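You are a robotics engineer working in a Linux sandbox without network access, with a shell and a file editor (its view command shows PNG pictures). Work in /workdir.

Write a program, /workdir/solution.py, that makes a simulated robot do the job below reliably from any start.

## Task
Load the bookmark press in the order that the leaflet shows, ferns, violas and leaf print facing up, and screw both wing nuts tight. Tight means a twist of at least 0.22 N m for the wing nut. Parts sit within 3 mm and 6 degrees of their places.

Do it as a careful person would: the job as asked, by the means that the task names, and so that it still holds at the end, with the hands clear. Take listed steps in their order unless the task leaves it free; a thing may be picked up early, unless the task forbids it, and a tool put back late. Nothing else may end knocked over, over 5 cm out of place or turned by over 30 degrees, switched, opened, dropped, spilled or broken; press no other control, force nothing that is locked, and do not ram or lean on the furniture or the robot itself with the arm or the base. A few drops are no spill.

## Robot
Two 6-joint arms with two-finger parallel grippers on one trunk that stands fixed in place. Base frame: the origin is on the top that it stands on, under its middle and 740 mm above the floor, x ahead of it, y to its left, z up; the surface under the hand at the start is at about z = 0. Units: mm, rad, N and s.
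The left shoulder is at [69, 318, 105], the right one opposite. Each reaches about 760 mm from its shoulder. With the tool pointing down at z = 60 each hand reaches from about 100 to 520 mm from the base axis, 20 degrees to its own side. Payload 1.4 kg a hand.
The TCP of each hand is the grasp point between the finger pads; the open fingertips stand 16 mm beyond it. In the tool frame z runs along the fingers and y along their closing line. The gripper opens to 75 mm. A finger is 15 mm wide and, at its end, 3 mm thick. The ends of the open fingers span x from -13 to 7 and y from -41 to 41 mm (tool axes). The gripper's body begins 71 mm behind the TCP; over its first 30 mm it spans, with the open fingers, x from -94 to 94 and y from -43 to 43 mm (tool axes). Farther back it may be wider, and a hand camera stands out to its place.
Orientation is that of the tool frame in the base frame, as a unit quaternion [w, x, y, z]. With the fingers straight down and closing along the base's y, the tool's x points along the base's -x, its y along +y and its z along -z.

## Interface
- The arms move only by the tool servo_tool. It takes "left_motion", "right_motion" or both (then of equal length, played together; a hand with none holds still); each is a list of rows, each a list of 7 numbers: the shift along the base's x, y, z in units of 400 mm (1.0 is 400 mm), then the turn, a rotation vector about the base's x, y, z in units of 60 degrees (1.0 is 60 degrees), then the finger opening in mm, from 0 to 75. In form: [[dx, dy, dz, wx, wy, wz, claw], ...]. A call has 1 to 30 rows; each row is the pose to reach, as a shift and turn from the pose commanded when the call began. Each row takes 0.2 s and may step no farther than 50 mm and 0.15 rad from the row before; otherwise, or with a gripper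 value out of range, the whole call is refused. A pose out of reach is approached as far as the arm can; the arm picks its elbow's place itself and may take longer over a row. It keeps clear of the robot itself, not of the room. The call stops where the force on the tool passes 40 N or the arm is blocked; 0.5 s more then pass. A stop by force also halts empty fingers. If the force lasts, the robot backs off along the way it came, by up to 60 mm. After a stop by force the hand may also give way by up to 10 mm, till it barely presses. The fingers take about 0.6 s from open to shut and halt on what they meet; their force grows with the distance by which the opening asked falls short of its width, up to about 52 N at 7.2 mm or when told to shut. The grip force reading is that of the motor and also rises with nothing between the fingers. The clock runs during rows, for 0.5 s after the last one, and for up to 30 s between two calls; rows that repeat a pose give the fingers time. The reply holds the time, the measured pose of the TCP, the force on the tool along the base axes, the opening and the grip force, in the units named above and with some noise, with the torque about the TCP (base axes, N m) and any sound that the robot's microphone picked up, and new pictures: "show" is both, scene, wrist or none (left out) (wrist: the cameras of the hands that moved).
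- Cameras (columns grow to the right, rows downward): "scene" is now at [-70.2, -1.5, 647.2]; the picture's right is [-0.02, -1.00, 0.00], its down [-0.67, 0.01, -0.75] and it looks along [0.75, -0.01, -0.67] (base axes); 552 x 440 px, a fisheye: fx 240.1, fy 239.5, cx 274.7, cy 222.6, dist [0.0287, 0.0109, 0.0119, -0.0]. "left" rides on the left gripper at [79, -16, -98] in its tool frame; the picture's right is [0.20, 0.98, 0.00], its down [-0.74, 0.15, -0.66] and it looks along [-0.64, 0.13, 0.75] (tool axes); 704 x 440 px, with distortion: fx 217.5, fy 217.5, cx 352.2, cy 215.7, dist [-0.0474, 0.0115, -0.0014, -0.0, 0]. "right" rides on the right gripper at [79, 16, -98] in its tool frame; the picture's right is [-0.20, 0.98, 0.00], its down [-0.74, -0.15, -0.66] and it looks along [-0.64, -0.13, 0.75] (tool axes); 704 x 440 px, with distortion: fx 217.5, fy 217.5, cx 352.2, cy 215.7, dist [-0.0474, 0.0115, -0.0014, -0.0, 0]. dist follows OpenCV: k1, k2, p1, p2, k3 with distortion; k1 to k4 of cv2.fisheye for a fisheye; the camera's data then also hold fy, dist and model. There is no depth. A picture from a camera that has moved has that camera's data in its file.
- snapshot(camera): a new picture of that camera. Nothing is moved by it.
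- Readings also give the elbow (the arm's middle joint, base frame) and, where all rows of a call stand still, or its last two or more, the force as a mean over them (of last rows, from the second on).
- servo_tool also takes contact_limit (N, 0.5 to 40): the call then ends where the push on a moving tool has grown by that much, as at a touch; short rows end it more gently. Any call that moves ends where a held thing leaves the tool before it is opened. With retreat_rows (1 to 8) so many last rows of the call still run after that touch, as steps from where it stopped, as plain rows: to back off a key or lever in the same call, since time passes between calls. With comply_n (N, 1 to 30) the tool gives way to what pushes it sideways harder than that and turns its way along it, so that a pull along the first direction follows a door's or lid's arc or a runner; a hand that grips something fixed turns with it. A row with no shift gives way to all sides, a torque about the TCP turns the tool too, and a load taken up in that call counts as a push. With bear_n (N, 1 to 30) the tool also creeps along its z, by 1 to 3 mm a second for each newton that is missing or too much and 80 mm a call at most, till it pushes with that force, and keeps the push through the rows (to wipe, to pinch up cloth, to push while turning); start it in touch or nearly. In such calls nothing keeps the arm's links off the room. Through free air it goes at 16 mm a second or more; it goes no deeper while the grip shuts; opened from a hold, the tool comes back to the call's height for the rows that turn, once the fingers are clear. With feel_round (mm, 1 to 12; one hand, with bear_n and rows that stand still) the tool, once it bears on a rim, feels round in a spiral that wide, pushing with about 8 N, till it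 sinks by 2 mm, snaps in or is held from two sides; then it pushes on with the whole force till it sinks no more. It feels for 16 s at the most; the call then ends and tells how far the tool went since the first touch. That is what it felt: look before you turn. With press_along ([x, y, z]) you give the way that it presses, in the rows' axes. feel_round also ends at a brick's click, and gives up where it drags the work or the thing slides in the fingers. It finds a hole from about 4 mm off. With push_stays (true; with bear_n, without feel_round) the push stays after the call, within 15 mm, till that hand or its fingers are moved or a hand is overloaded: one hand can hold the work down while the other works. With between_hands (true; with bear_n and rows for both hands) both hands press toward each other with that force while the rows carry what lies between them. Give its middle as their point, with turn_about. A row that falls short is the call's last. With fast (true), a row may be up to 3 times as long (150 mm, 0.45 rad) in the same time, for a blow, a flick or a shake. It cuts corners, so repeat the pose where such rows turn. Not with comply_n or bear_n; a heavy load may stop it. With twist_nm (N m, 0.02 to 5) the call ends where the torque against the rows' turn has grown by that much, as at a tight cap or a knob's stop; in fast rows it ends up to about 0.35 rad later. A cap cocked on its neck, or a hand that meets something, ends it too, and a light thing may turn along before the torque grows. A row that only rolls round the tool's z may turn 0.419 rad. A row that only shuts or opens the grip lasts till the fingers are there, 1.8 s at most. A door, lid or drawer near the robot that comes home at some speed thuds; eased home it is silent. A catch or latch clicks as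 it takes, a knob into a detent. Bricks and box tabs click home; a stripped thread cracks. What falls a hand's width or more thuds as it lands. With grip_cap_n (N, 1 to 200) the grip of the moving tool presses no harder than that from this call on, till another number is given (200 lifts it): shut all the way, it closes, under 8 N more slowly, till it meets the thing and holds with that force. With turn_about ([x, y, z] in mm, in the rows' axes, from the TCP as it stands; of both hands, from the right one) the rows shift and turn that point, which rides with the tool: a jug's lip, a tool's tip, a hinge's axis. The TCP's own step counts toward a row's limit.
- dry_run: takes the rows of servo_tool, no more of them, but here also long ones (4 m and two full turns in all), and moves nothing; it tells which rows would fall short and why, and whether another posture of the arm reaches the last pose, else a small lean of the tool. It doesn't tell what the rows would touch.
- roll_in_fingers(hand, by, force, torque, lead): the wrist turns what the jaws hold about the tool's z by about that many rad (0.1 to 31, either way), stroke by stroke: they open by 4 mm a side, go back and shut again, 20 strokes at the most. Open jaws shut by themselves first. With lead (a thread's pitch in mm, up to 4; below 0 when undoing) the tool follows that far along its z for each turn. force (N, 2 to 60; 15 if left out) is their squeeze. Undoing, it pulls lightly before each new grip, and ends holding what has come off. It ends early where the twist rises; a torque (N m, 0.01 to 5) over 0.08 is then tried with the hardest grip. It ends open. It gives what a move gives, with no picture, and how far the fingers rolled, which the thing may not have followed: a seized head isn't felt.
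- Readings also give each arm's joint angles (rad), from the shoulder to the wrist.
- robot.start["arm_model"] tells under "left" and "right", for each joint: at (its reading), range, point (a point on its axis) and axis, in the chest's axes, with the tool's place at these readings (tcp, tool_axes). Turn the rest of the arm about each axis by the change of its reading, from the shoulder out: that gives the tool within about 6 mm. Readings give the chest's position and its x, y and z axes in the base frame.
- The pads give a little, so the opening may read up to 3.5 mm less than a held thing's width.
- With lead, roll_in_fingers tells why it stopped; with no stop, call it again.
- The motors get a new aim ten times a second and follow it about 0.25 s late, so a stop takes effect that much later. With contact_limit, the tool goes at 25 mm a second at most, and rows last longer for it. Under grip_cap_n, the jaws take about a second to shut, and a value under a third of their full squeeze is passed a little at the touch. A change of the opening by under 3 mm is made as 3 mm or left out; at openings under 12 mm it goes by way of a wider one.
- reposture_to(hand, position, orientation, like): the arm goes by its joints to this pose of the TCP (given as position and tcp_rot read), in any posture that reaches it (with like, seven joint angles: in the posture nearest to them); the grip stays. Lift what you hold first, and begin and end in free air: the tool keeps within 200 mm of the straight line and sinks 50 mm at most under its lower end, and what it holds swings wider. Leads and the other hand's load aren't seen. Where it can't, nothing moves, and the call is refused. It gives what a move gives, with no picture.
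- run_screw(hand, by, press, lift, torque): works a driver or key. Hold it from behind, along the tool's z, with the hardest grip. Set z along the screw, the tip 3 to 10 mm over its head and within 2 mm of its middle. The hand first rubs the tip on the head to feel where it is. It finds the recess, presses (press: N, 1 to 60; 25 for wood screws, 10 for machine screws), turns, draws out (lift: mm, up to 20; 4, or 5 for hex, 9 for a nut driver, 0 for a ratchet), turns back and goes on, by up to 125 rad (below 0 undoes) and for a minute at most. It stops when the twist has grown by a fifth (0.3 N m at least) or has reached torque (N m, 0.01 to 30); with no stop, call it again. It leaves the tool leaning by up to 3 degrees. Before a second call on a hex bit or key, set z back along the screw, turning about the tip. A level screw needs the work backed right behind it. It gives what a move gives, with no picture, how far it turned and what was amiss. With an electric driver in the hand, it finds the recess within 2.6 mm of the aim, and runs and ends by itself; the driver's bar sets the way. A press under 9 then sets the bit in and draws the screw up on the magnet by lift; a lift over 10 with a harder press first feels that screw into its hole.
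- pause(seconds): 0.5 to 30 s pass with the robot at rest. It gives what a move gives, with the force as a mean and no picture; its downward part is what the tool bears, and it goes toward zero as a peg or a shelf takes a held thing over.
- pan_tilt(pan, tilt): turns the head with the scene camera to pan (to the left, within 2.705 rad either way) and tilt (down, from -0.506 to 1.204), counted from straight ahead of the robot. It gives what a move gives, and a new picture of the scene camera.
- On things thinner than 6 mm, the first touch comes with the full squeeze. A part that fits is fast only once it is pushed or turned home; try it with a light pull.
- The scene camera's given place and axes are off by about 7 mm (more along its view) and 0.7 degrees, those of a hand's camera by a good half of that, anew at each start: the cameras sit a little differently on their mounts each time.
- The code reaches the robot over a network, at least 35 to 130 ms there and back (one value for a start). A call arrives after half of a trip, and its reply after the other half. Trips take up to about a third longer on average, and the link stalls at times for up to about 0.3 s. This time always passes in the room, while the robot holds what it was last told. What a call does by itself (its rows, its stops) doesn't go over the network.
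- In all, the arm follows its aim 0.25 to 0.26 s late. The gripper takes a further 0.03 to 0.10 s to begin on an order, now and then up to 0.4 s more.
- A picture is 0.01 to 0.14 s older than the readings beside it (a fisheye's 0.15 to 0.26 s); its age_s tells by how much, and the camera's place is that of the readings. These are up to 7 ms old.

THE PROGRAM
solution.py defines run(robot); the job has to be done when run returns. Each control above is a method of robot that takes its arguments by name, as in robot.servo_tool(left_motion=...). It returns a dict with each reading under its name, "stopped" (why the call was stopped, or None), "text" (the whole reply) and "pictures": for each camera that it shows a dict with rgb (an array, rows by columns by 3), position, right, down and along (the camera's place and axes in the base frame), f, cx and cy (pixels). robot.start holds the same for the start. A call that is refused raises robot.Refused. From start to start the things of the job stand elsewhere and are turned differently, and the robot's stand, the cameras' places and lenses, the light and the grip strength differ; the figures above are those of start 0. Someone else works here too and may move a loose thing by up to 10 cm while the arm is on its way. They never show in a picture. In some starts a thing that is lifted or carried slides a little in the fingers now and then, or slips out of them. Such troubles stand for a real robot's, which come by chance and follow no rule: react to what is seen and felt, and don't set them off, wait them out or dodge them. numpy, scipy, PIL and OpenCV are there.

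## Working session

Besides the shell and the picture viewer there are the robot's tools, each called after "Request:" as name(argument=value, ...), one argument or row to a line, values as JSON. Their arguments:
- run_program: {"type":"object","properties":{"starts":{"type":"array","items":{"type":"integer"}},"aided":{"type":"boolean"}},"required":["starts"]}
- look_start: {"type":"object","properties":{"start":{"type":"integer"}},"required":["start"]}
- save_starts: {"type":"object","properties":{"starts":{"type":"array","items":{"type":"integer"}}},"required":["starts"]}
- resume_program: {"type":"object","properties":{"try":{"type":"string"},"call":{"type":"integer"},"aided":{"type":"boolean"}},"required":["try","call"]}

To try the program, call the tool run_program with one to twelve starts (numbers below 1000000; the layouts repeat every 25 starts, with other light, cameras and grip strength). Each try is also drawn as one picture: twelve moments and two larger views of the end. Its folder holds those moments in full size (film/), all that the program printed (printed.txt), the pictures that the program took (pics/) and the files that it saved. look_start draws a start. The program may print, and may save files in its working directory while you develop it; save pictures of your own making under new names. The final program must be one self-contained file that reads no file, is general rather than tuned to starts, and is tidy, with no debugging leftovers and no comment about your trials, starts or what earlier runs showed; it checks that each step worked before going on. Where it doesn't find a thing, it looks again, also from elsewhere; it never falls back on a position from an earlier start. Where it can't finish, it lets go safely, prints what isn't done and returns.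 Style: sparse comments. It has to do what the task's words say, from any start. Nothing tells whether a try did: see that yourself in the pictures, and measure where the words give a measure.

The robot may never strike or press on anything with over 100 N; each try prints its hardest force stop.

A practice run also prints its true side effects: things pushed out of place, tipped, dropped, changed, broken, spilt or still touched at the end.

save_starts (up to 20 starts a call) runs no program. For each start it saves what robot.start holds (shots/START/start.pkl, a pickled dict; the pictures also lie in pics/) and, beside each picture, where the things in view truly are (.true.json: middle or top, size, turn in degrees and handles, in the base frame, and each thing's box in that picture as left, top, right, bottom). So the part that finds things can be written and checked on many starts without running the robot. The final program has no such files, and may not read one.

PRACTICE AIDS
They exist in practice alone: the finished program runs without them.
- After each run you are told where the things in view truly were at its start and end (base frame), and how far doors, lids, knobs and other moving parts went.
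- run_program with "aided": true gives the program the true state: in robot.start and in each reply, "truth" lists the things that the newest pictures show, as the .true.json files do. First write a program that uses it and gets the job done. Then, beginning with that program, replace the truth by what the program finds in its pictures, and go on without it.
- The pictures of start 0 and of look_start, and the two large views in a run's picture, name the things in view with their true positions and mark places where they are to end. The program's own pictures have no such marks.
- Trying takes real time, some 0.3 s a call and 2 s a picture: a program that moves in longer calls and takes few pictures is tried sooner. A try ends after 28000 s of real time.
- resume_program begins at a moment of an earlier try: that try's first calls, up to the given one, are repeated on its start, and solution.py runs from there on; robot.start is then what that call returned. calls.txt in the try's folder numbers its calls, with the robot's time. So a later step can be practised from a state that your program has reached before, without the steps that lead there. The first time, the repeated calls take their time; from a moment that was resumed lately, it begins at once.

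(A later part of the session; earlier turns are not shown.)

View /workdir/runs/061_start305/film.png

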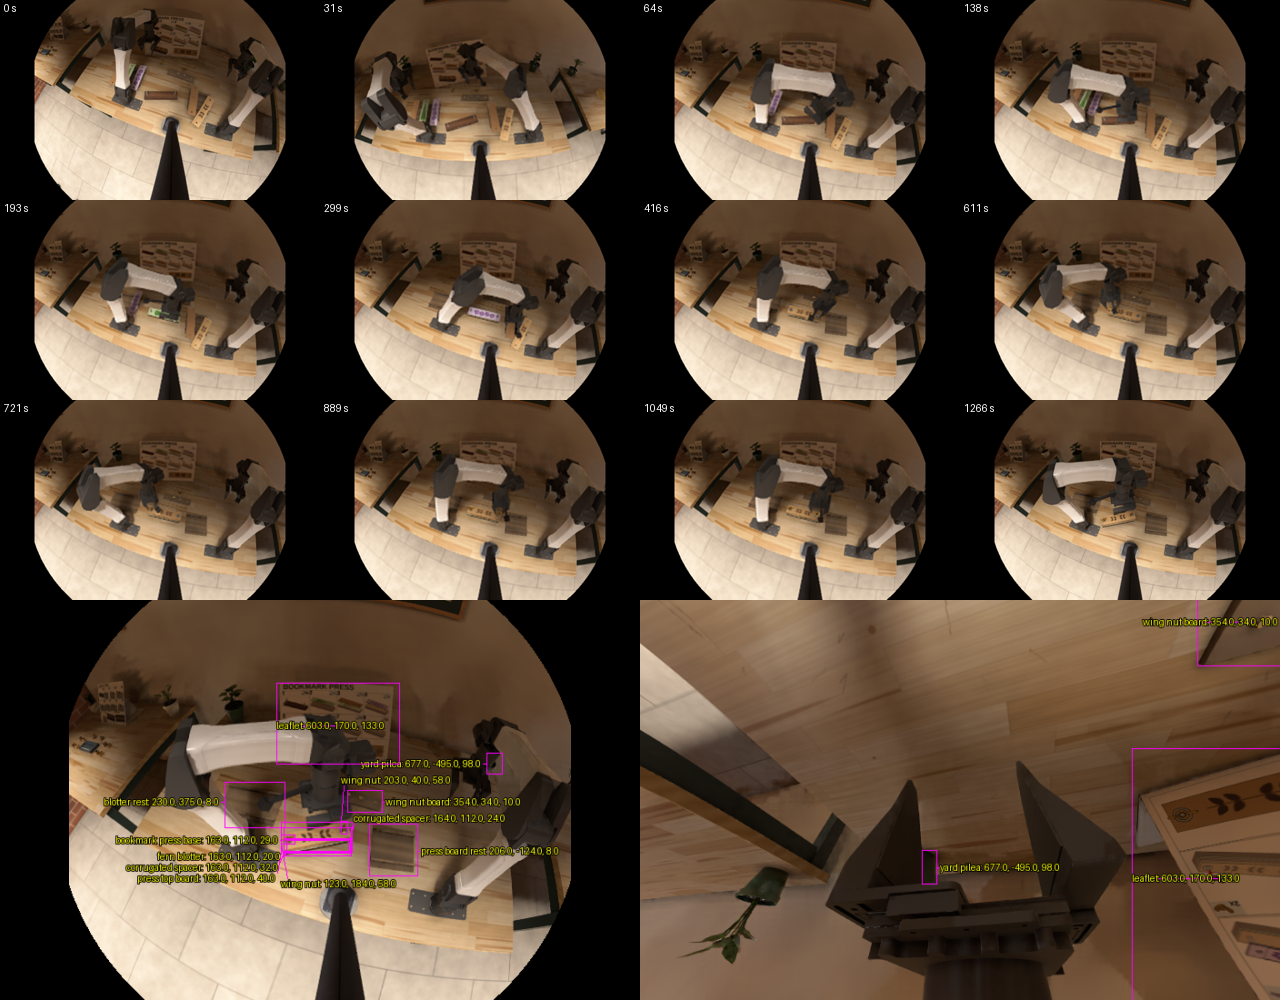

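```bash
cd /workdir && cat src/a_geometry.py src/b_models.py
```

```text
"""Loads the bookmark press and tightens its wing nuts. Units: mm, rad, N."""
import copy
import itertools
from collections import namedtuple
from contextlib import suppress
from functools import lru_cache, partial

import cv2
import numpy as np
from scipy.linalg import block_diag
from scipy.sparse.csgraph import dijkstra
from scipy.spatial.distance import cdist
from scipy.spatial.transform import Rotation

DEG = np.pi / 180
X, Y, Z = np.eye(3)


class Trouble(Exception):
    """A step did not work; it may be tried again."""


# ---------------------------------------------------------------- geometry

def grid(*values):
    return np.array(list(itertools.product(*values)), float).T


def rot(vector):
    vector = np.asarray(vector, float)
    return Rotation.from_rotvec(vector.reshape(-1, 3)).as_matrix().reshape(vector.shape[:-1] + (3, 3))


def pose(position=(0, 0, 0), axes=np.eye(3)):
    position = np.asarray(position, float)
    T = np.zeros(np.broadcast_shapes(position.shape[:-1], axes.shape[:-2]) + (4, 4))
    T[..., :3, :3], T[..., :3, 3], T[..., 3, 3] = axes, position, 1
    return T


def shift(x=0., y=0., z=0.):
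    return pose(np.stack(np.broadcast_arrays(x, y, z), -1))


def turn(axis, angle):
    return pose(axes=rot(np.multiply.outer(angle, axis)))


def inv(T):
    back = np.swapaxes(T[..., :3, :3], -1, -2)
    return pose(-(back @ T[..., :3, 3:])[..., 0], back)


def exp6(step):
    step = np.asarray(step, float)
    return pose(step[..., :3], rot(step[..., 3:]))


def log6(T):
    turned = Rotation.from_matrix(T[..., :3, :3].reshape(-1, 3, 3)).as_rotvec()
    return np.concatenate([T[..., :3, 3], turned.reshape(T.shape[:-2] + (3,))], -1)


def adjoint(T):
    """Carries a small step from the frame T into the frame that T is given in."""
    axes = T[:3, :3]
    return np.block([[axes, np.cross(T[:3, 3], axes.T).T], [0 * axes, axes]])


def apply(T, points):
    return np.asarray(points, float) @ np.swapaxes(T[..., :3, :3], -1, -2) + (
        T[..., None, :3, 3] if T.ndim > 2 else T[:3, 3])


def norm(vectors):
    return np.linalg.norm(vectors, axis=-1)


def unit(vectors):
    return vectors / (norm(vectors)[..., None] + 1e-12)


def wrap(angle, period=2 * np.pi):
    return (angle + period / 2) % period - period / 2


def level(x, y, z, yaw):
    return shift(x, y, z) @ turn(Z, yaw)


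def yaw_of(T):
    return np.arctan2(T[..., 1, 0], T[..., 0, 0])


def between(A, B, parts):
    turned = log6(pose(axes=B[:3, :3] @ A[:3, :3].T))[3:]
    parts = np.asarray(parts, float)[:, None]
    return pose(A[:3, 3] + parts * (B[:3, 3] - A[:3, 3]), rot(parts * turned) @ A[:3, :3])


DOWN = turn(Y, np.pi)


def downward(yaw=0., pitch=0., lean=0.):
    """Tool axes with the fingers down and the camera looking toward yaw; pitch raises the camera's side."""
    return turn(Z, yaw) @ turn(X, lean) @ turn(Y, pitch) @ DOWN


# ---------------------------------------------------------------- kinematics

SHOULDER_OUT, UPPER_ARM, FOREARM, FOREARM_BEND, WRIST_LINK = 20., 264., 252.25, .24, 74.
WRIST_TO_TCP = np.array([44., 0., 166.3])
LOWEST = np.array([-2.5, -1.536, .45, -1.536, .3, -2.059])
HIGHEST = np.array([2.5, 2.059, 3.054, 1.536, 2.84, 2.059])
STIFFNESS = np.array([80, 80, 80, 10, 10, 10]) * 1000.


def forward(q, foot):
    """Tool poses and the points shoulder, elbow, forearm's end and wrist for joint angles q."""
    out = np.stack([np.cos(q[..., 0]), np.sin(q[..., 0]), 0 * q[..., 0]], -1)
    pitches = np.cumsum(q[..., 1:4], -1)
    points = [foot + SHOULDER_OUT * out]
    for length, pitch in zip((UPPER_ARM, FOREARM, WRIST_LINK), np.moveaxis(pitches - [0, FOREARM_BEND, 0], -1, 0)):
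        points.append(points[-1] + length * (np.sin(pitch)[..., None] * out + np.cos(pitch)[..., None] * Z))
    axes = (rot(q[..., :1] * Z) @ rot(pitches[..., 2:] * Y) @ rot((q[..., 4:5] - np.pi / 2) * X)
            @ rot(q[..., 5:] * Z))
    return pose(points[-1] + axes @ WRIST_TO_TCP, axes), np.stack(points, -2)


def inverse(T, foot):
    axes = T[..., :3, :3]
    wrist = T[..., :3, 3] - axes @ WRIST_TO_TCP - foot
    heading = np.arctan2(wrist[..., 1], wrist[..., 0])
    local = rot(-heading[..., None] * Z) @ axes
    pitch = np.arctan2(local[..., 0, 2], local[..., 2, 2]) % (2 * np.pi)
    swing = np.arccos(np.clip(local[..., 1, 2], -1, 1))
    roll = np.arctan2(local[..., 1, 0], local[..., 1, 1])
    out = norm(wrist[..., :2]) - SHOULDER_OUT - WRIST_LINK * np.sin(pitch)
    up = wrist[..., 2] - WRIST_LINK * np.cos(pitch)
    bend = np.arccos(np.clip((out ** 2 + up ** 2 - UPPER_ARM ** 2 - FOREARM ** 2) / (2 * UPPER_ARM * FOREARM), -1, 1))
    lift = np.arctan2(out, up) - np.arctan2(FOREARM * np.sin(bend), UPPER_ARM + FOREARM * np.cos(bend))
    elbow = bend + FOREARM_BEND
    return np.stack([heading, lift, elbow, pitch - lift - elbow, swing, roll], -1)


def joint_room(q):
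    return np.minimum(q - LOWEST, HIGHEST - q).min(-1)


# Errors of an arm: joint zeros, place and tilt of its foot, seat of the gripper, sag at three joints, camera seat.
ERROR_SPREAD = np.r_[np.array([1, .7, .7, 2.5, 2, 3]) * DEG, 9, 4, 2.5, .5 * DEG, .7 * DEG, .7, .7, 1, [.25 * DEG] * 3,
                     [.25 * DEG] * 3, .2, .2, .2, [.25 * DEG] * 3]
SAG, PLAY = np.array([.3, .75, .55]) * DEG, .1 * DEG


def joint_errors(q, slack, errors):
    extra, sag = np.zeros(q.shape) + errors[:6], SAG + errors[17:20]
    extra[..., 0] += slack * PLAY
    extra[..., 1] += sag[0] * np.sin(q[..., 1])
    extra[..., 3] += sag[1] * np.sin(q[..., 1:4].sum(-1))
    extra[..., 4] += sag[2] * np.cos(q[..., 4])
    return extra


def foot_error(foot, errors):
    return pose(foot + errors[6:9], rot(np.r_[errors[9:11], 0])) @ pose(-foot)


def true_tool(q, slack, foot, errors):
    return foot_error(foot, errors) @ forward(q + joint_errors(q, slack, errors), foot)[0] @ exp6(errors[11:17])


def joints_for(T, foot, errors):
    q = inverse(inv(foot_error(foot, errors)) @ T @ inv(exp6(errors[11:17])), foot)
    return q - joint_errors(q - joint_errors(q, 0, errors), 0, errors)


# ---------------------------------------------------------------- shapes of the things

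PLATE = np.array([100., 25.])
STUD_X, STUD_RADIUS, STUD_TOP, HOLE_RADIUS, BASE_TOP, REST_TOP = 82., 4., 58., 4.7, 18., 16.
WASHER_RADIUS, WASHER_HOLE, WASHER_THICK, WASHER_X, WASHER_TOP, BOARD_TOP = 12., 4.5, 2., 22., 20., 8.
HUB_RADIUS, BORE_RADIUS, HUB_HEIGHT, WING_THICK, WING_WIDEST, NUT_HEIGHT = 8.3, 4.2, 10., 3., 13.5, 21.
WING_SPAN, PITCH = 38.6, 1.25
NUT_TILTS, HUB_LEVELS = np.array([0, 90, 123]) * DEG, np.array([5, 8.4, 9.7])  # standing, lying, tipped onto its wings
WING = np.array([(8.3, 2.7), (12.3, 3.5), (18.8, 9.8), (19.9, 13.5), (18.7, 19), (16.8, 20.8), (11.6, 20.3),
                 (7.4, 10.3)])
LEAF = np.array([(10.7, 3.6), (10.7, 6.8), (12.7, 10.3), (16.2, 12.7), (20, 14), (23.9, 14.5), (23.7, 10), (22.2, 6),
                 (20, 3)])
THICKNESS = {'fern': 4., 'viola': 4., 'spacer': 4., 'top': 12.}
BLOTTERS = ('fern', 'viola')
WASHER_SEATS = shift((-WASHER_X, WASHER_X), 0, WASHER_TOP)
LEAFLET = np.array([210., 148.5])
LEAFLET_LEAN = turn(X, 63 * DEG) @ shift(y=LEAFLET[1])
TIP = 15.7
FINGER_OUTLINE = np.array([(-35.8, 0, -25), (-6.4, 0, 14.5), (4.7, 0, 15), (6.7, 2.1, TIP), (6.75, 7.3, -12.8),
                           (6.6, 23, -50)])


def edge_rows(points, along, outward, darker=0., weight=1.):
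    """Edge samples: point, direction, the way out of the face, whether the face is the darker side, weight."""
    rows = np.zeros((len(points), 11))
    rows[:, :3], rows[:, 3:6], rows[:, 6:9], rows[:, 9], rows[:, 10] = points, along, outward, darker, weight
    return rows


def segment(a, b, outward, count, **kind):
    a, b = np.asarray(a, float), np.asarray(b, float)
    return edge_rows(a + np.outer((np.arange(count) + .5) / count, b - a), unit(b - a), outward, **kind)


def ring(centre, radius, count, **kind):
    angles = np.arange(count) * 2 * np.pi / count
    out = np.c_[np.cos(angles), np.sin(angles), 0 * angles]
    return edge_rows(centre + radius * out, np.cross(Z, out), out, **kind)


def slab_edges(half, top, bottom, eye, step=5., **kind):
    rows = []
    for (normal, along, reach, length), side in itertools.product(((X, Y, *half), (Y, X, *half[::-1])), (1, -1)):
        middle, count = side * reach * normal, max(12, int(2 * length / step))
        facing = side * eye @ normal > reach + 5
        for z in (top, bottom) if facing and top - bottom > 5 else (top,):
            rows.append(segment(middle - length * along + z * Z, middle + length * along + z * Z, side * normal,
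                                count, **(dict(weight=.6) if facing else kind)))
    return rows


def cylinder_sides(centre, radius, low, high, eye, count, **kind):
    toward = (eye - centre) * [1, 1, 0]
    if norm(toward) < radius + 6:
        return []
    back = radius / norm(toward)
    normals = [back * unit(toward) + side * np.sqrt(1 - back ** 2) * np.cross(Z, unit(toward)) for side in (1, -1)]
    return [segment(centre + radius * n + low * Z, centre + radius * n + high * Z, n, count, **kind) for n in normals]


def far_half(rows, eye, share=0.):
    return rows[(rows[:, 6:9] * unit(eye - rows[:, :3])).sum(1) < share]


def leaf_edges(height, eye):
    rows = []
    for offset, x, y in itertools.product((0, 18), (1, -1), (1, -1)) if norm(eye) < 400 else ():
        corners = np.insert((LEAF + [offset, 0]) * [x, y], 2, height, 1)
        along = unit(np.diff(corners, axis=0))
        rows.append(edge_rows((corners[1:] + corners[:-1]) / 2, along, x * y * np.cross(Z, along), darker=1.))
    return rows


def plate_edges(kind):
    def edges(eye):
        holes = [ring(side * STUD_X * X, HOLE_RADIUS, 16, darker=.6, weight=1.3) for side in (1, -1)]
        return np.vstack(slab_edges(PLATE, 0, -THICKNESS[kind], eye) + holes + leaf_edges(0, eye) * (kind == 'top'))
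    return edges


def stud_edges(side, low, eye):
    centre = side * STUD_X * X
    count = int(np.clip((STUD_TOP - low) / 3, 6, 12))
    return cylinder_sides(centre, STUD_RADIUS - .2, low + 1, STUD_TOP - 1, eye, count, weight=1.3) + [
        far_half(ring(centre + (STUD_TOP - .3) * Z, STUD_RADIUS - .3, 16, weight=1.3), eye, .1)]


def press_edges(height, face='base', washers=(), nuts=()):
    def edges(eye):
        slab, marks = slab_edges(PLATE, height - .3, 0, eye, darker=.6 * (face == 'base')), []
        slab = np.vstack(slab + leaf_edges(height, eye) * (face == 'top'))
        for side in (1, -1):
            seat = np.array([side * STUD_X, 0, height])
            if side in nuts:
                sight = slab[:, None, :3] + np.arange(0, 70, 5)[:, None] * unit(eye - slab[:, :3])[:, None] - seat
                slab = slab[~((norm(sight[..., :2]) < 21) & (abs(sight[..., 2] - 18) < 14)).any(1)]
            else:
                marks += stud_edges(side, height + WASHER_THICK * (side in washers), eye)
            if side in washers:
                marks.append(far_half(ring(seat, WASHER_RADIUS, 36, weight=1.5), 2 * seat - eye, .1))
        return np.vstack([slab] + marks)
    return edges


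def washer_edges(eye):
    return np.vstack([ring(0 * Z, WASHER_RADIUS, 32), ring(0 * Z, WASHER_HOLE, 12, weight=.7)])


def board_edges(eye, seats=WASHER_SEATS):
    washers = [ring(seat[:3, 3], WASHER_RADIUS, 16) for seat in seats if norm(eye) < 400]
    return np.vstack(slab_edges((95., 25.), BOARD_TOP, 0, eye, darker=.4) + washers)


def nut_edges(eye):
    rows = cylinder_sides(0 * Z, HUB_RADIUS, 0, HUB_HEIGHT, eye, 6)
    for z, seen in ((0, eye[2] < 0), (HUB_HEIGHT, eye[2] > HUB_HEIGHT)):
        rim = ring(z * Z, HUB_RADIUS, 24)
        if not seen:
            rim = rim[(rim[:, 6:9] * (eye - rim[:, :3])).sum(1) > 0]
        rows += [rim, ring(z * Z, BORE_RADIUS, 14)] if seen else [rim]
    for side, (a, b) in itertools.product((1, -1), zip(WING[:-1], WING[1:])):
        a, b = np.array([side * a[0], 0, a[1]]), np.array([side * b[0], 0, b[1]])
        outward = side * np.cross(Y, unit(b - a))
        face = np.sign(eye[1]) * (-1 if outward @ (eye - a) > 0 else 1) * WING_THICK / 2 * Y
        rows.append(segment(a + face, b + face, outward, max(2, int(norm(b - a) / 1.6))))
    rows = np.vstack(rows)
    sight = rows[:, None, :3] + np.arange(1.5, 36, 1.5)[:, None] * unit(eye - rows[:, :3])[:, None]
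    rows[:, :3] -= .019 * (rows[:, :3] - HUB_HEIGHT * Z)  # rounded edges show a little inside the outline
    return rows[~in_nut(sight, -.4).any(1)]


def in_nut(points, margin=0.):
    x, y, z = np.moveaxis(points, -1, 0)
    hub = (np.hypot(x, y) < HUB_RADIUS + margin) & (abs(z - HUB_HEIGHT / 2) < HUB_HEIGHT / 2 + margin)
    wing = abs(y) < WING_THICK / 2 + margin
    for a, b in zip(WING, np.roll(WING, -1, 0)):
        along = unit(b - a)
        wing &= (abs(x) - a[0]) * along[1] - (z - a[1]) * along[0] < margin
    return hub | wing


NUT_BODY = np.vstack([ring(z * Z, HUB_RADIUS - 1, 8)[:, :3] for z in (1, 5, 9)] + [
    np.insert(WING + inward * (WING.mean(0) - WING), 1, 0, 1) * [side, 1, 1]
    for side in (1, -1) for inward in (.12, .5)])


def leaflet_edges(eye):
    return np.vstack(slab_edges(LEAFLET, 0, 0, eye, step=10.))


def finger_edges(gap):
    rows = []
    for side in (1, -1):
        corners = FINGER_OUTLINE * [1, side, 1] + side * gap / 2 * Y
        for i, (count, outward) in enumerate(((12, -X), (5, Z), (2, Z), (9, side * Y), (7, side * Y))):
            rows.append(segment(corners[i], corners[i + 1], outward, count, darker=1.))
    return lambda eye: np.vstack(rows)


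def box_corners(low, high):
    return np.array(list(itertools.product(*zip(low, high))), float)


def gripper_hulls(gap):
    hulls = [box_corners((-60, -50, -105), (8, 50, -77))]
    for side in (1, -1):
        tip = np.vstack([FINGER_OUTLINE[1:5], (-27, 0, -13), (-27, 7, -13)])
        root = np.vstack([tip[3:], (7, 0, -13), (7, 24, -52), (7, 0, -70), (7, 24, -76), (-70, 0, -70), (-70, 24, -70)])
        hulls += [part * [1, side, 1] + side * gap / 2 * Y for part in (tip, root)]
    return hulls + [box_corners((-20, gap / 2 - 40, -80), (7, gap / 2 + 24, -68))]


def press_boxes(height, nuts=()):
    studs = [((x - 4, -4, 0), (x + 4, 4, STUD_TOP)) for x in (-STUD_X, STUD_X)]
    return [((-100, -25, 0), (100, 25, height))] + studs + [
        ((side * STUD_X - 20, -20, height), (side * STUD_X + 20, 20, STUD_TOP + NUT_HEIGHT)) for side in nuts]


SHAPES = {kind: (plate_edges(kind), [((-100, -25, -thick), (100, 25, 0))]) for kind, thick in THICKNESS.items()}
SHAPES.update(
    base=(press_edges(BASE_TOP), press_boxes(BASE_TOP)),
    board=(board_edges, [((-95, -25, 0), (95, 25, BOARD_TOP))] + [
        ((side * x - half, -half, 0), (side * x + half, half, top)) for side in (1, -1)
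        for x, half, top in ((75, 4, 22), (WASHER_X, 4, 22), (WASHER_X, 7, WASHER_TOP - WASHER_THICK))]),
    washer=(washer_edges, [((-12, -12, -WASHER_THICK), (12, 12, 0))]),
    nut=(nut_edges, [((-8, -8, 0), (8, 8, HUB_HEIGHT)), ((-20, -1.5, 4), (20, 1.5, NUT_HEIGHT))]),
    leaflet=(leaflet_edges, [((-218, -155, -150), (218, 156, 8))]),
    rest=(None, [((-70, -38, 0), (70, 38, 3.5))] + [((x - 4, -38, 0), (x + 4, 38, REST_TOP)) for x in (-50, 50)]))
```

```bash
cd /workdir && cat src/e_hand.py src/g_room.py src/h_watch.py
```

```text
# ---------------------------------------------------------------- hands

def gripper_balls(gap):
    """Balls (x, y, z, radius) that cover the gripper."""
    balls = [(x, y, -87, 16) for x in (-78, -44, -8) for y in (-30, 0, 30)]
    balls += [(x, y, -72, 12) for x in (-56, -5) for y in (-50, 50)]
    balls += [(-44, 0, z, 38) for z in (-115, -150)] + [(x, 0, -116, 18) for x in (20, 55)]
    for side in (1, -1):
        balls += [(-86, side * (gap / 2 + y), -55, 6) for y in (5, 17)]
        for z, back, thick in ((TIP - 1, -6, 2), (10, -9, 3), (4, -14, 4), (-4, -20, 5.5), (-13, -27, 7.3),
                               (-25, -36, 12), (-40, -62, 19), (-62, -91, 24)):
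            r = thick / 2
            balls += [(x, side * (gap / 2 + r), z, r) for x in np.linspace(6.7 - r, back + r, 3 + (z < -50))]
    return np.array(balls, float)


class Hand:
    def __init__(self, robot, name):
        start, model = robot.start, robot.start['arm_model'][name]
        self.robot, self.name = robot, name
        self.foot = np.r_[model['point'][0][:2], 0] + start['chest position']
        self.mirrored = model['axis'][0][2] < 0
        self.errors, self.berth = np.zeros(len(ERROR_SPREAD)), 0.
        self.q, self.slack, self.calibrated = None, 0., False
        self.held = self.hold = self.grasp = None
        self.read(start)
        self.aim, self.opening, self.home = self.q.copy(), 75., self.tool()[:3, 3]
        self.mount = inv(forward(self.q, self.foot)[0]) @ View(start['pictures'][name]).camera

    def read(self, reply):
        q = np.array(reply[self.name + '_joint angles'])[[0, 1, 3, 4, 5, 6]]
        if self.mirrored:
            q = q * [-1, 1, 1, 1, -1, -1] + [0, 0, 0, 0, np.pi, 0]
        q = inverse(pose(reply[self.name + '_position'], forward(q, self.foot)[0][:3, :3]), self.foot)
        if self.q is not None:
            self.slack = np.clip(self.slack - (q[0] - self.q[0]) / PLAY, -1, 1)
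        self.q, self.reply = q, reply
        self.gap = reply[self.name + '_finger_gap']
        self.force = np.array(reply.get(self.name + '_mean force', reply[self.name + '_ft_force']))
        self.torque = np.array(reply[self.name + '_wrist_torque'])

    def tool(self):
        return true_tool(self.q, self.slack, self.foot, self.errors)

    def aimed(self):
        return true_tool(self.aim, 0, self.foot, self.errors)

    def joints(self, T):
        return joints_for(T, self.foot, self.errors)

    def reaches(self, T, room=.03):
        return joint_room(self.joints(T)) > room

    def balls(self, q, gap, loaded=False):
        """Centres and radii of balls that cover what the hand holds, the gripper and, last, the arm's links."""
        local = np.vstack([gripper_balls(gap), np.r_[self.mount[:3, 3] - 3 * Z, 21]])
        if loaded and self.held:
            load = self.held.balls()
            local = np.vstack([np.c_[apply(self.grasp, load[:, :3]), load[:, 3]], local])
        shoulder, elbow, cuff, wrist = np.moveaxis(forward(q, self.foot)[1], -2, 0)
        knuckle = elbow - rot(q[..., :1] * Z) @ rot(q[..., 1:3].sum(-1)[..., None] * Y) @ (60 * X)
        motor = wrist - rot(q[..., :1] * Z) @ rot(q[..., 1:4].sum(-1)[..., None] * Y) @ (70 * X)
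        limbs = [shoulder + t * (elbow - shoulder) for t in (.25, .5, .75, 1)]
        limbs += [knuckle + t * (cuff - knuckle) for t in (0, .25, .5, .75, 1)] + [motor, wrist]
        centres = apply(true_tool(q, 0, self.foot, self.errors), local[:, :3])
        return np.concatenate([centres, np.stack(limbs, -2)], -2), np.r_[local[:, 3], [42.] * 10, 50.]

    def run(self, path, opening=None, rest=1, may_stop=False, **options):
        """Plays joint targets as rows; returns whether they all ran."""
        self.opening = self.opening if opening is None else float(np.clip(opening, 0, 75))
        path = list(path) + [path[-1]] * rest
        while path:
            begin, poses = forward(self.aim, self.foot)[0], forward(np.array(path[:30]), self.foot)[0]
            turns = log6(pose(axes=poses[:, :3, :3] @ begin[:3, :3].T))[:, 3:]
            count = max(1, int(np.argmax(np.r_[norm(turns) > 3, True])))
            rows = np.c_[(poses[:, :3, 3] - begin[:3, 3]) / 400, turns / (60 * DEG), [self.opening] * len(poses)]
            try:
                reply = self.robot.servo_tool(**{self.name + '_motion': rows[:count].tolist()}, **options)
            except self.robot.Refused as refusal:
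                raise Trouble(f'a move was refused: {refusal}')
            self.read(reply)
            if 'out of reach' in reply['text']:
                self.berth = min(self.berth + 5 * ('would meet' in reply['text']), 15)
                self.settle()
                raise Trouble(f'the {self.name} arm fell short')
            if reply['stopped']:
                self.aim = self.q.copy()
                if may_stop:
                    return False
                raise Trouble(f"the {self.name} arm was stopped: {reply['stopped']}")
            self.aim, path = path[count - 1], path[count:]
        return True

    def settle(self):
        """Makes the pose that the arm has got to the commanded one, from which all rows count."""
        place, turned, like = (self.reply[self.name + key] for key in ('_position', '_tcp_rot', '_joint angles'))
        self.aim = self.q.copy()
        with suppress(self.robot.Refused):
            self.read(self.robot.reposture_to(hand=self.name, position=place, orientation=turned, like=like))

    def paced(self, path, step, swing=.13):
        """Resamples a dense joint path into rows that slow down toward the end."""
        poses = forward(path, self.foot)[0]
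        moves = log6(inv(poses[:-1]) @ poses[1:])
        done = np.r_[0, np.cumsum(np.maximum(norm(moves[:, :3]) / step, norm(moves[:, 3:]) / swing) + 1e-9)]
        count = int(done[-1] * 1.05) + 2
        shares = np.minimum(np.arange(count, 0, -1) / 2.5, 1)
        marks = np.cumsum(shares) / shares.sum() * done[-1]
        return np.stack([np.interp(marks, done, column) for column in path.T], 1)

    def straight(self, *targets):
        stops = [self.aimed(), *targets]
        lines = [between(a, b, np.linspace(0, 1, 12)) for a, b in zip(stops, stops[1:])]
        return self.joints(np.concatenate(lines))

    def glide(self, *targets, step=20., **options):
        path = self.straight(*targets)
        if joint_room(path).min() < min(-.005, joint_room(self.aim) - .005):
            raise Trouble('a pose is out of reach')
        return self.run(self.paced(path, step), **options)

    def creep(self, target, heights, points=((0, 25, TIP), (0, -25, TIP)), tolerance=.6, early=0):
        """Sinks through these heights over the target, steering these points of the tool onto it.

        The joints stick, and their error stays steady only while they keep moving one way.
        """
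        points, steer, wanted = np.array(points, float), np.zeros(4), apply(target, points)
        middle = wanted.mean(0)
        arms = np.cross(Z, wanted - middle)
        self.glide(shift(z=heights[0] + 5) @ target, shift(z=heights[0]) @ target, step=8., rest=0)
        for done, height in enumerate(heights):
            off = wanted + height * Z - apply(self.tool(), points)
            miss = norm(off[:, :2]).max()
            if done == len(heights) - 1 or (done >= early > 0 and miss < tolerance):
                return miss
            step = np.r_[off.mean(0), (arms * off).sum() / ((arms ** 2).sum() + 1)]
            step[[0, 1, 3]] *= miss > tolerance / 2
            steer = np.clip(steer + step * (.7 if done < 2 else .45), (-5, -5, -3.5, -.03), (5, 5, 6, .03))
            aim = pose(middle + steer[:3] + heights[done + 1] * Z) @ turn(Z, steer[3]) @ pose(-middle) @ target
            self.run([self.joints(aim)], rest=0)

    def nudge(self, move, step=4., **options):
        """A short straight move from the present aim, which keeps what steering has gained."""
        return self.glide(pose(move) @ self.aimed(), step=step, **options)

    def raised(self, T, height):
        """The pose above T, leaning outward and drawn in as far as the arm needs."""
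        out = unit((T[:3, 3] - self.foot) * [1, 1, 0])
        leans = np.array([0, 2, 4, 7, 10, 14])[:, None]
        choices = pose(T[:3, 3] + height * Z - 1.2 * leans * out, rot(np.cross(out, Z) * leans * DEG) @ T[:3, :3])
        return choices[np.argmax(self.reaches(choices))]

    def pressing(self, T, force):
        """Joint targets at which the soft joints hold the tool at T while it pushes straight down with this force."""
        q = self.joints(T)
        heights = forward(q[..., None, :] + 1e-4 * np.vstack([np.zeros(6), np.eye(6)]), self.foot)[0][..., 2, 3]
        return q - force * (heights[..., 1:] - heights[..., :1]) / 1e-4 / STIFFNESS

    def grip(self, opening, **options):
        return self.run([self.aim], opening, **options)

    def look(self):
        view = View(self.robot.snapshot(camera=self.name)['pictures'][self.name], self.tool() @ self.mount)
        view.hand, view.q, view.slack, view.gap = self, self.q, self.slack, self.gap
        self.place_view(view)
        self.mask_view(view)
        self.last_view = view
        return view

    def place_view(self, view):
        view.tool = true_tool(view.q, view.slack, self.foot, self.errors)
        view.camera = view.tool @ self.mount @ exp6(self.errors[20:])

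    def mask_view(self, view):
        view.open[3:-3, 3:-3] = 1
        for hull in gripper_hulls(view.gap):
            view.hide(view.tool, hull)

    def camera_slopes(self, views):
        """How each view's camera moves with the arm's errors."""
        q, slack = np.array([view.q for view in views]), np.array([view.slack for view in views])
        cameras = [true_tool(q, slack, self.foot, errors) @ self.mount @ exp6(errors[20:])
                   for errors in self.errors + np.vstack([0 * ERROR_SPREAD, np.diag(ERROR_SPREAD) / 100])]
        return np.moveaxis(log6(inv(cameras[0]) @ np.array(cameras[1:])), 0, -1) / (ERROR_SPREAD / 100)

    def find_fingers(self, views):
        """Measures where the camera sits relative to the fingers."""
        spread, found = [4, 4, 4, .15 * DEG, .15 * DEG, .15 * DEG], []
        for view in views:
            view.open[3:-3, 3:-3] = 1
            fit = locate(view, finger_edges(view.gap), view.tool, spread)
            found.append((fit.score, inv(fit.pose) @ view.camera))
        good = [T[:3, 3] for score, T in found if score > .8 * max(f[0] for f in found)]
        self.mount = pose(np.median(good, 0), self.mount[:3, :3])
        for view in views:
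            self.place_view(view)
            self.mask_view(view)


# ---------------------------------------------------------------- keeping clear of things

LIMBS, CRUISE, BORDER = 11, 32., 140.
COMPASS = ring(0 * Z, 1, 24)[:, :3]
TRUNK = (((-90, -35, 0), (35, 35, 800)), ((-60, -60, 0), (60, 60, 60)))
PARKED = ((190, 150, 0), (240, 200, .35), (300, 140, .1), (450, 130, .3), (490, 120, .35))


class Room(Survey):
    def __init__(self, hands):
        super().__init__(hands)
        self.random = np.random.default_rng(0)
        known = np.vstack([(hand.foot + 60 * X, hand.home + 75 * X, hand.foot - 80 * X) for hand in hands])
        self.extent = (known @ COMPASS.T).max(0) + 80

    def all(self, *kinds):
        return [thing for thing in self.things if thing.present and (thing.kind in kinds or not kinds)]

    def other(self, hand):
        return self.hands[1 - self.hands.index(hand)]

    def admit(self, thing):
        """Widens the work area to take in one of the job's things.

        Tall things may stand anywhere outside it, and a wall right behind the leaflet.
        """
        reach = (apply(thing.pose, thing.corners()) @ COMPASS.T).max(0) + BORDER
        for leaflet in self.all('leaflet'):
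            behind = COMPASS @ leaflet.pose[:3, 2] < -.8
            reach[behind] = np.minimum(reach, COMPASS @ leaflet.pose[:3, 3] + 60)[behind]
        self.extent = np.maximum(self.extent, reach)
        return thing

    def inside(self, points):
        return (self.extent - points @ COMPASS.T).min(-1)

    def off_body(self, hand, centres):
        """Distances of the balls from the trunk and the other arm's foot, of the gripper's also from its own arm."""
        room = box_distance(centres - self.other(hand).foot, (0, 0, -105), (0, 0, 270)) - 85
        for box in TRUNK:
            room = np.minimum(room, box_distance(centres, *box))
        own = box_distance(centres - hand.foot, (0, 0, -105), (0, 0, 10)) - 70
        own = np.minimum(own, norm(centres[:, :, None] - centres[:, None, -LIMBS:3 - LIMBS]).min(-1) - 40)
        room[:, :-LIMBS] = np.minimum(room, own)[:, :-LIMBS]
        return room - hand.berth

    def clearance(self, hand, q, gap, skip=(), loaded=False, floor=0.):
        """Least distance of arm, gripper and load from the table, the things on it and the robot's fixed parts."""
        if not np.size(q):
            return np.zeros(np.shape(q)[:-1])
        centres, radii = hand.balls(np.reshape(q, (-1, 6)), gap, loaded)
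        room = np.min([centres[..., 2] - floor, self.inside(centres) + 15, self.off_body(hand, centres)], 0) - radii
        for thing in self.all():
            if thing not in skip:
                near = centres[..., 2] - radii < apply(thing.pose, thing.corners())[:, 2].max() + 25
                sizes = np.broadcast_to(radii, near.shape)[near]
                room[near] = np.minimum(room[near], thing.distance(centres[near]) - sizes)
        return room.min(1).reshape(np.shape(q)[:-1])

    def apart(self, hand, q, other_q):
        """Least distance of the arm from those parts of the other one that stand out from its foot."""
        other = self.other(hand)
        centres, radii = hand.balls(np.reshape(q, (-1, 6)), 75, True)
        others, sizes = other.balls(other_q, 75, True)
        outer = norm((others - other.foot)[:, :2]) > 45
        gaps = cdist(centres.reshape(-1, 3), others[outer]) - sizes[outer]
        return (gaps.min(1).reshape(centres.shape[:2]) - radii).min(1).reshape(np.shape(q)[:-1])

    def free(self, hand, q):
        gap = hand.gap if hand.held else max(hand.gap, hand.opening)
        room = np.minimum(self.clearance(hand, q, gap, loaded=True, floor=CRUISE),
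                          self.apart(hand, q, self.other(hand).q) - 28 - hand.berth)
        return room if hand.calibrated else room - 15

    def route(self, hand, goal, margin=16.):
        """Joint-space stops of a short way to the goal that keeps clear of everything."""
        begin = hand.aim
        tight = np.minimum(self.free(hand, np.array([begin, goal])) - 2, margin)
        ends = forward(np.array([begin, goal]), hand.foot)[0]

        def lengths(nodes):
            points = apply(forward(nodes, hand.foot)[0], [(0, 0, 0), (100, 0, -100)])
            return cdist(*[points.reshape(len(nodes), -1)] * 2) + 60 * cdist(nodes, nodes) + 60

        def passable(a, b):
            path = np.linspace(a, b, int(lengths(np.array([a, b]))[0, 1] / 22) + 3)
            away = norm(forward(path, hand.foot)[0][:, None, :3, 3] - ends[:, :3, 3])
            return (self.free(hand, path) > np.minimum(margin, (tight + away / 4).min(1))).all()

        nodes, checked = np.array([begin, goal]), {}
        for spread in (0, 25, 50, 90):
            if spread:
                stops = self.waypoints(hand, begin, goal, spread)
                nodes = np.vstack([nodes, stops[self.free(hand, stops) > margin + 3][:30]])
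            costs = lengths(nodes)
            for _ in range(150):
                for (i, j), good in checked.items():
                    costs[i, j] *= good
                previous, stops = dijkstra(costs, indices=0, return_predecessors=True)[1], [1]
                while previous[stops[0]] >= 0:
                    stops.insert(0, previous[stops[0]])
                if stops[0]:
                    break
                for leg in zip(stops, stops[1:]):
                    if leg not in checked:
                        checked[leg] = passable(*nodes[list(leg)])
                    if not checked[leg]:
                        break
                else:
                    return nodes[stops[1:]]
        raise Trouble(f'the {hand.name} arm has no clear way')

    def waypoints(self, hand, begin, goal, spread, count=200):
        shares = self.random.uniform(-.25, 1.25, (count, 1)).clip(0, 1)
        q = begin + shares * (goal - begin)
        places = forward(q, hand.foot)[0][:, :3, 3] + self.random.normal(size=(count, 3)) * [spread, spread, 0]
        places[:, 2] += self.random.uniform(0, 60 + spread, count)
        q[:, 3] -= (q[:, 1:4].sum(1) - np.pi + .2) * self.random.random(count) ** 2
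        q[:, 3:] += self.random.normal(size=(count, 3)) * [.002, .002, .005] * spread
        q = inverse(pose(places, forward(q, hand.foot)[0][:, :3, :3]), hand.foot)
        return q[joint_room(q) > .03]

    def drive(self, hand, goal, margin=16.):
        for stop in self.route(hand, goal, margin):
            hand.run(hand.paced(np.linspace(hand.aim, stop, 30), 22 if hand.held else 32))

    def parking(self, hand):
        heading, (out, up, tilt) = np.arange(-90, 91, 15)[:, None] * DEG, np.transpose(PARKED)
        spots = hand.joints(level(*hand.foot[:2], 0, heading) @ shift(out, 0, up) @ downward(0, -tilt)).reshape(-1, 6)
        spots = spots[joint_room(spots) > .03]
        return spots[self.free(hand, spots) > 14]

    def unhindered(self, hand, q):
        """At which of these postures the other arm is out of the way or can be parked so."""
        other = self.other(hand)
        good = self.apart(hand, q, other.q) > 45
        if not good.all():
            spots = self.parking(other)
            away = norm(forward(spots, other.foot)[0][:, :3, 3] - forward(q[~good], hand.foot)[0][:, :3, 3].mean(0))
            for spot in spots[np.argsort(-away)[:3]]:
                good |= self.apart(hand, q, spot) > 45
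        return good

    def make_way(self, hand, stops):
        """Parks the other arm clear of the hand's way through these joint-space stops."""
        other, stops = self.other(hand), [hand.aim, *stops]
        path = np.concatenate([np.linspace(a, b, 8) for a, b in zip(stops, stops[1:])])
        if self.apart(hand, path, other.q).min() < 65 + hand.berth:
            spots = self.parking(other)
            merits = [min(self.apart(hand, path, spot).min(), 120) - 15 * norm(spot - other.q) for spot in spots]
            if merits:
                self.drive(other, spots[np.argmax(merits)])

    def travel(self, hand, target, then=()):
        stops = hand.joints(np.array([target, *then]))
        if joint_room(stops[0]) < 0:
            raise Trouble('a pose is out of reach')
        self.make_way(hand, stops)
        if self.apart(hand, stops, self.other(hand).q).min() < 32:
            raise Trouble("the arms are in each other's way")
        self.drive(hand, stops[0])


# ---------------------------------------------------------------- looking

def spread_of(aside, up, roll, pitch, yaw):
    return np.r_[aside, aside, up, np.array([roll, pitch, yaw]) * DEG]


def standing(aside, yaw):
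    return spread_of(aside, .3, .2, .2, yaw)


def posture(q):
    return np.stack([q[..., 0], q[..., 1:4].sum(-1), q[..., 4], q[..., 5]], -1)


class Watch(Room):
    def look(self, hand):
        view = hand.look()
        view.hide_balls(*self.shade(self.other(hand), self.other(hand).q))
        if hand.held:
            view.held = self.follow_grasp(hand, view)
            for box in hand.held.boxes:
                view.hide(view.tool @ hand.grasp, box_corners(*box))
        return self.take(view)

    @staticmethod
    def follow_grasp(hand, view):
        """Measures how the held thing has slid or pivoted in the fingers, unless they hide too much of it."""
        carry = adjoint(inv(hand.grasp))
        fits = [locate(view, hand.held.model, view.tool @ hand.grasp, carry @ covariance(spread) @ carry.T)
                for spread in ([1.5, 1, 1.5, 3 * DEG, 3 * DEG, 2 * DEG], [6, 1, 5, 4 * DEG, 10 * DEG, 3 * DEG])]
        fit = fits[int(fits[1].score > fits[0].score + .06)]
        if fit.score > (.45 if hand.held.print else .36) and hand.gap > 15:
            hand.grasp = inv(view.tool) @ fit.pose
        return fit

    @staticmethod
    def shade(hand, q):
        """Balls that cover all that the arm may hide."""
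        centres, radii = hand.balls(q, 75, True)
        return np.vstack([centres, hand.foot, hand.foot * [1, 1, .3]]), np.r_[radii + 8, 55, 65]

    @staticmethod
    def in_sight(hand, tools, points, reach=330):
        """Which of the points the camera would see from each tool pose, with the fingers as in the last picture."""
        local = apply(inv(tools @ hand.mount), points)
        shown = hand.last_view.shows(hand.last_view.pixels(local))
        return shown & (local[..., 2] > 40) & (norm(local) < reach)

    def vantages(self, hand, centre, above=0., wide=1., count=500):
        """Random clear poses from which the camera looks toward the centre."""
        yaw, pitch, lean, ahead, aside, height = self.random.uniform(
            (-np.pi, -.4, -.4, -50 * wide, -70 * wide, 85), (np.pi, .4, .4, 50, 70 * wide, 135), (count, 6)).T
        tools = level(*centre[:2], above, yaw) @ shift(ahead, aside, height) @ downward(0, pitch, lean)
        q = hand.joints(tools)
        good = np.flatnonzero(joint_room(q) > .06)[:80]
        good = good[self.clearance(hand, q[good], 75, loaded=True) > (22 if hand.calibrated else 36)]
        return tools[good], q[good]

    def tour(self, hand, things, count):
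        """Looks at the things from postures as different as can be, to learn the arm's errors."""
        hand.look()
        views, marks = [], np.concatenate([apply(t.pose, [(x, 0, 0) for x in (-90, 0, 90)]) for t in things])
        tools, q = map(np.concatenate, zip(*[self.vantages(hand, t.middle(), 10.) for t in things]))
        shown, worth = self.in_sight(hand, tools, marks), np.ones(len(marks))
        novelty = np.full(len(q), 1.2)
        for _ in range(min(count, len(q))):
            k = np.argmax((shown @ worth) ** .5 * novelty - .1 * norm(q - hand.aim))
            novelty = np.minimum(novelty, norm((posture(q) - posture(q[k])) * [1.5, 2, 2, .6]))
            with suppress(Trouble):
                self.travel(hand, tools[k])
                worth[shown[k]] *= .6
                views.append(hand.look())
                views[-1].others = self.shade(self.other(hand), self.other(hand).q)
        if len(views) < 3:
            return
        hand.find_fingers(views)
        for view in views:
            view.hide_balls(*view.others)
            self.take(view)
        self.review(views)
        self.review(views)
        hand.calibrated = sum(bool(view.sightings) for view in views) > 2

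    def calibrate(self, hand):
        things = sorted(self.all(*LOOKS), key=lambda thing: norm(thing.middle() - hand.foot))
        things = things[:1] + [thing for thing in things[1:] if norm(thing.middle() - hand.foot) < 560]
        for _ in range(2):
            if not hand.calibrated:
                self.tour(hand, things, 8)
        if not hand.calibrated:
            raise Trouble(f'the {hand.name} camera does not find the parts')

    def view_of(self, place, above=0., hand=None, radius=25., unlike=()):
        """A close picture of the place, from another side than these views."""
        marks = place + radius * np.vstack([0 * Z, ring(0 * Z, 1, 8)[:, :3]])
        hands = [hand] if hand else sorted(self.hands, key=lambda h: norm(place - h.foot) + 200 * (not h.calibrated))
        for hand, wide in itertools.product(hands, (1, 3)):
            tools, q = self.vantages(hand, place, above, wide)
            if not len(q):
                continue
            self.calibrate(hand)
            rays = (tools @ hand.mount)[:, :3, 3] - place
            merit = self.in_sight(hand, tools, marks, 480).mean(1) * 4 - norm(rays) / 100 - .15 * norm(q - hand.aim)
            for view in unlike:
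                merit += 2 * np.minimum(norm(unit(rays) - unit(view.camera[:3, 3] - place)), .7)
            for k in np.argsort(-merit)[:3]:
                with suppress(Trouble):
                    self.travel(hand, tools[k])
                    return self.look(hand)
        raise Trouble('no arm can look there')

    def views_of(self, place, count, **options):
        views = []
        for _ in range(count):
            views.append(self.view_of(place, unlike=views, **options))
        return views
```

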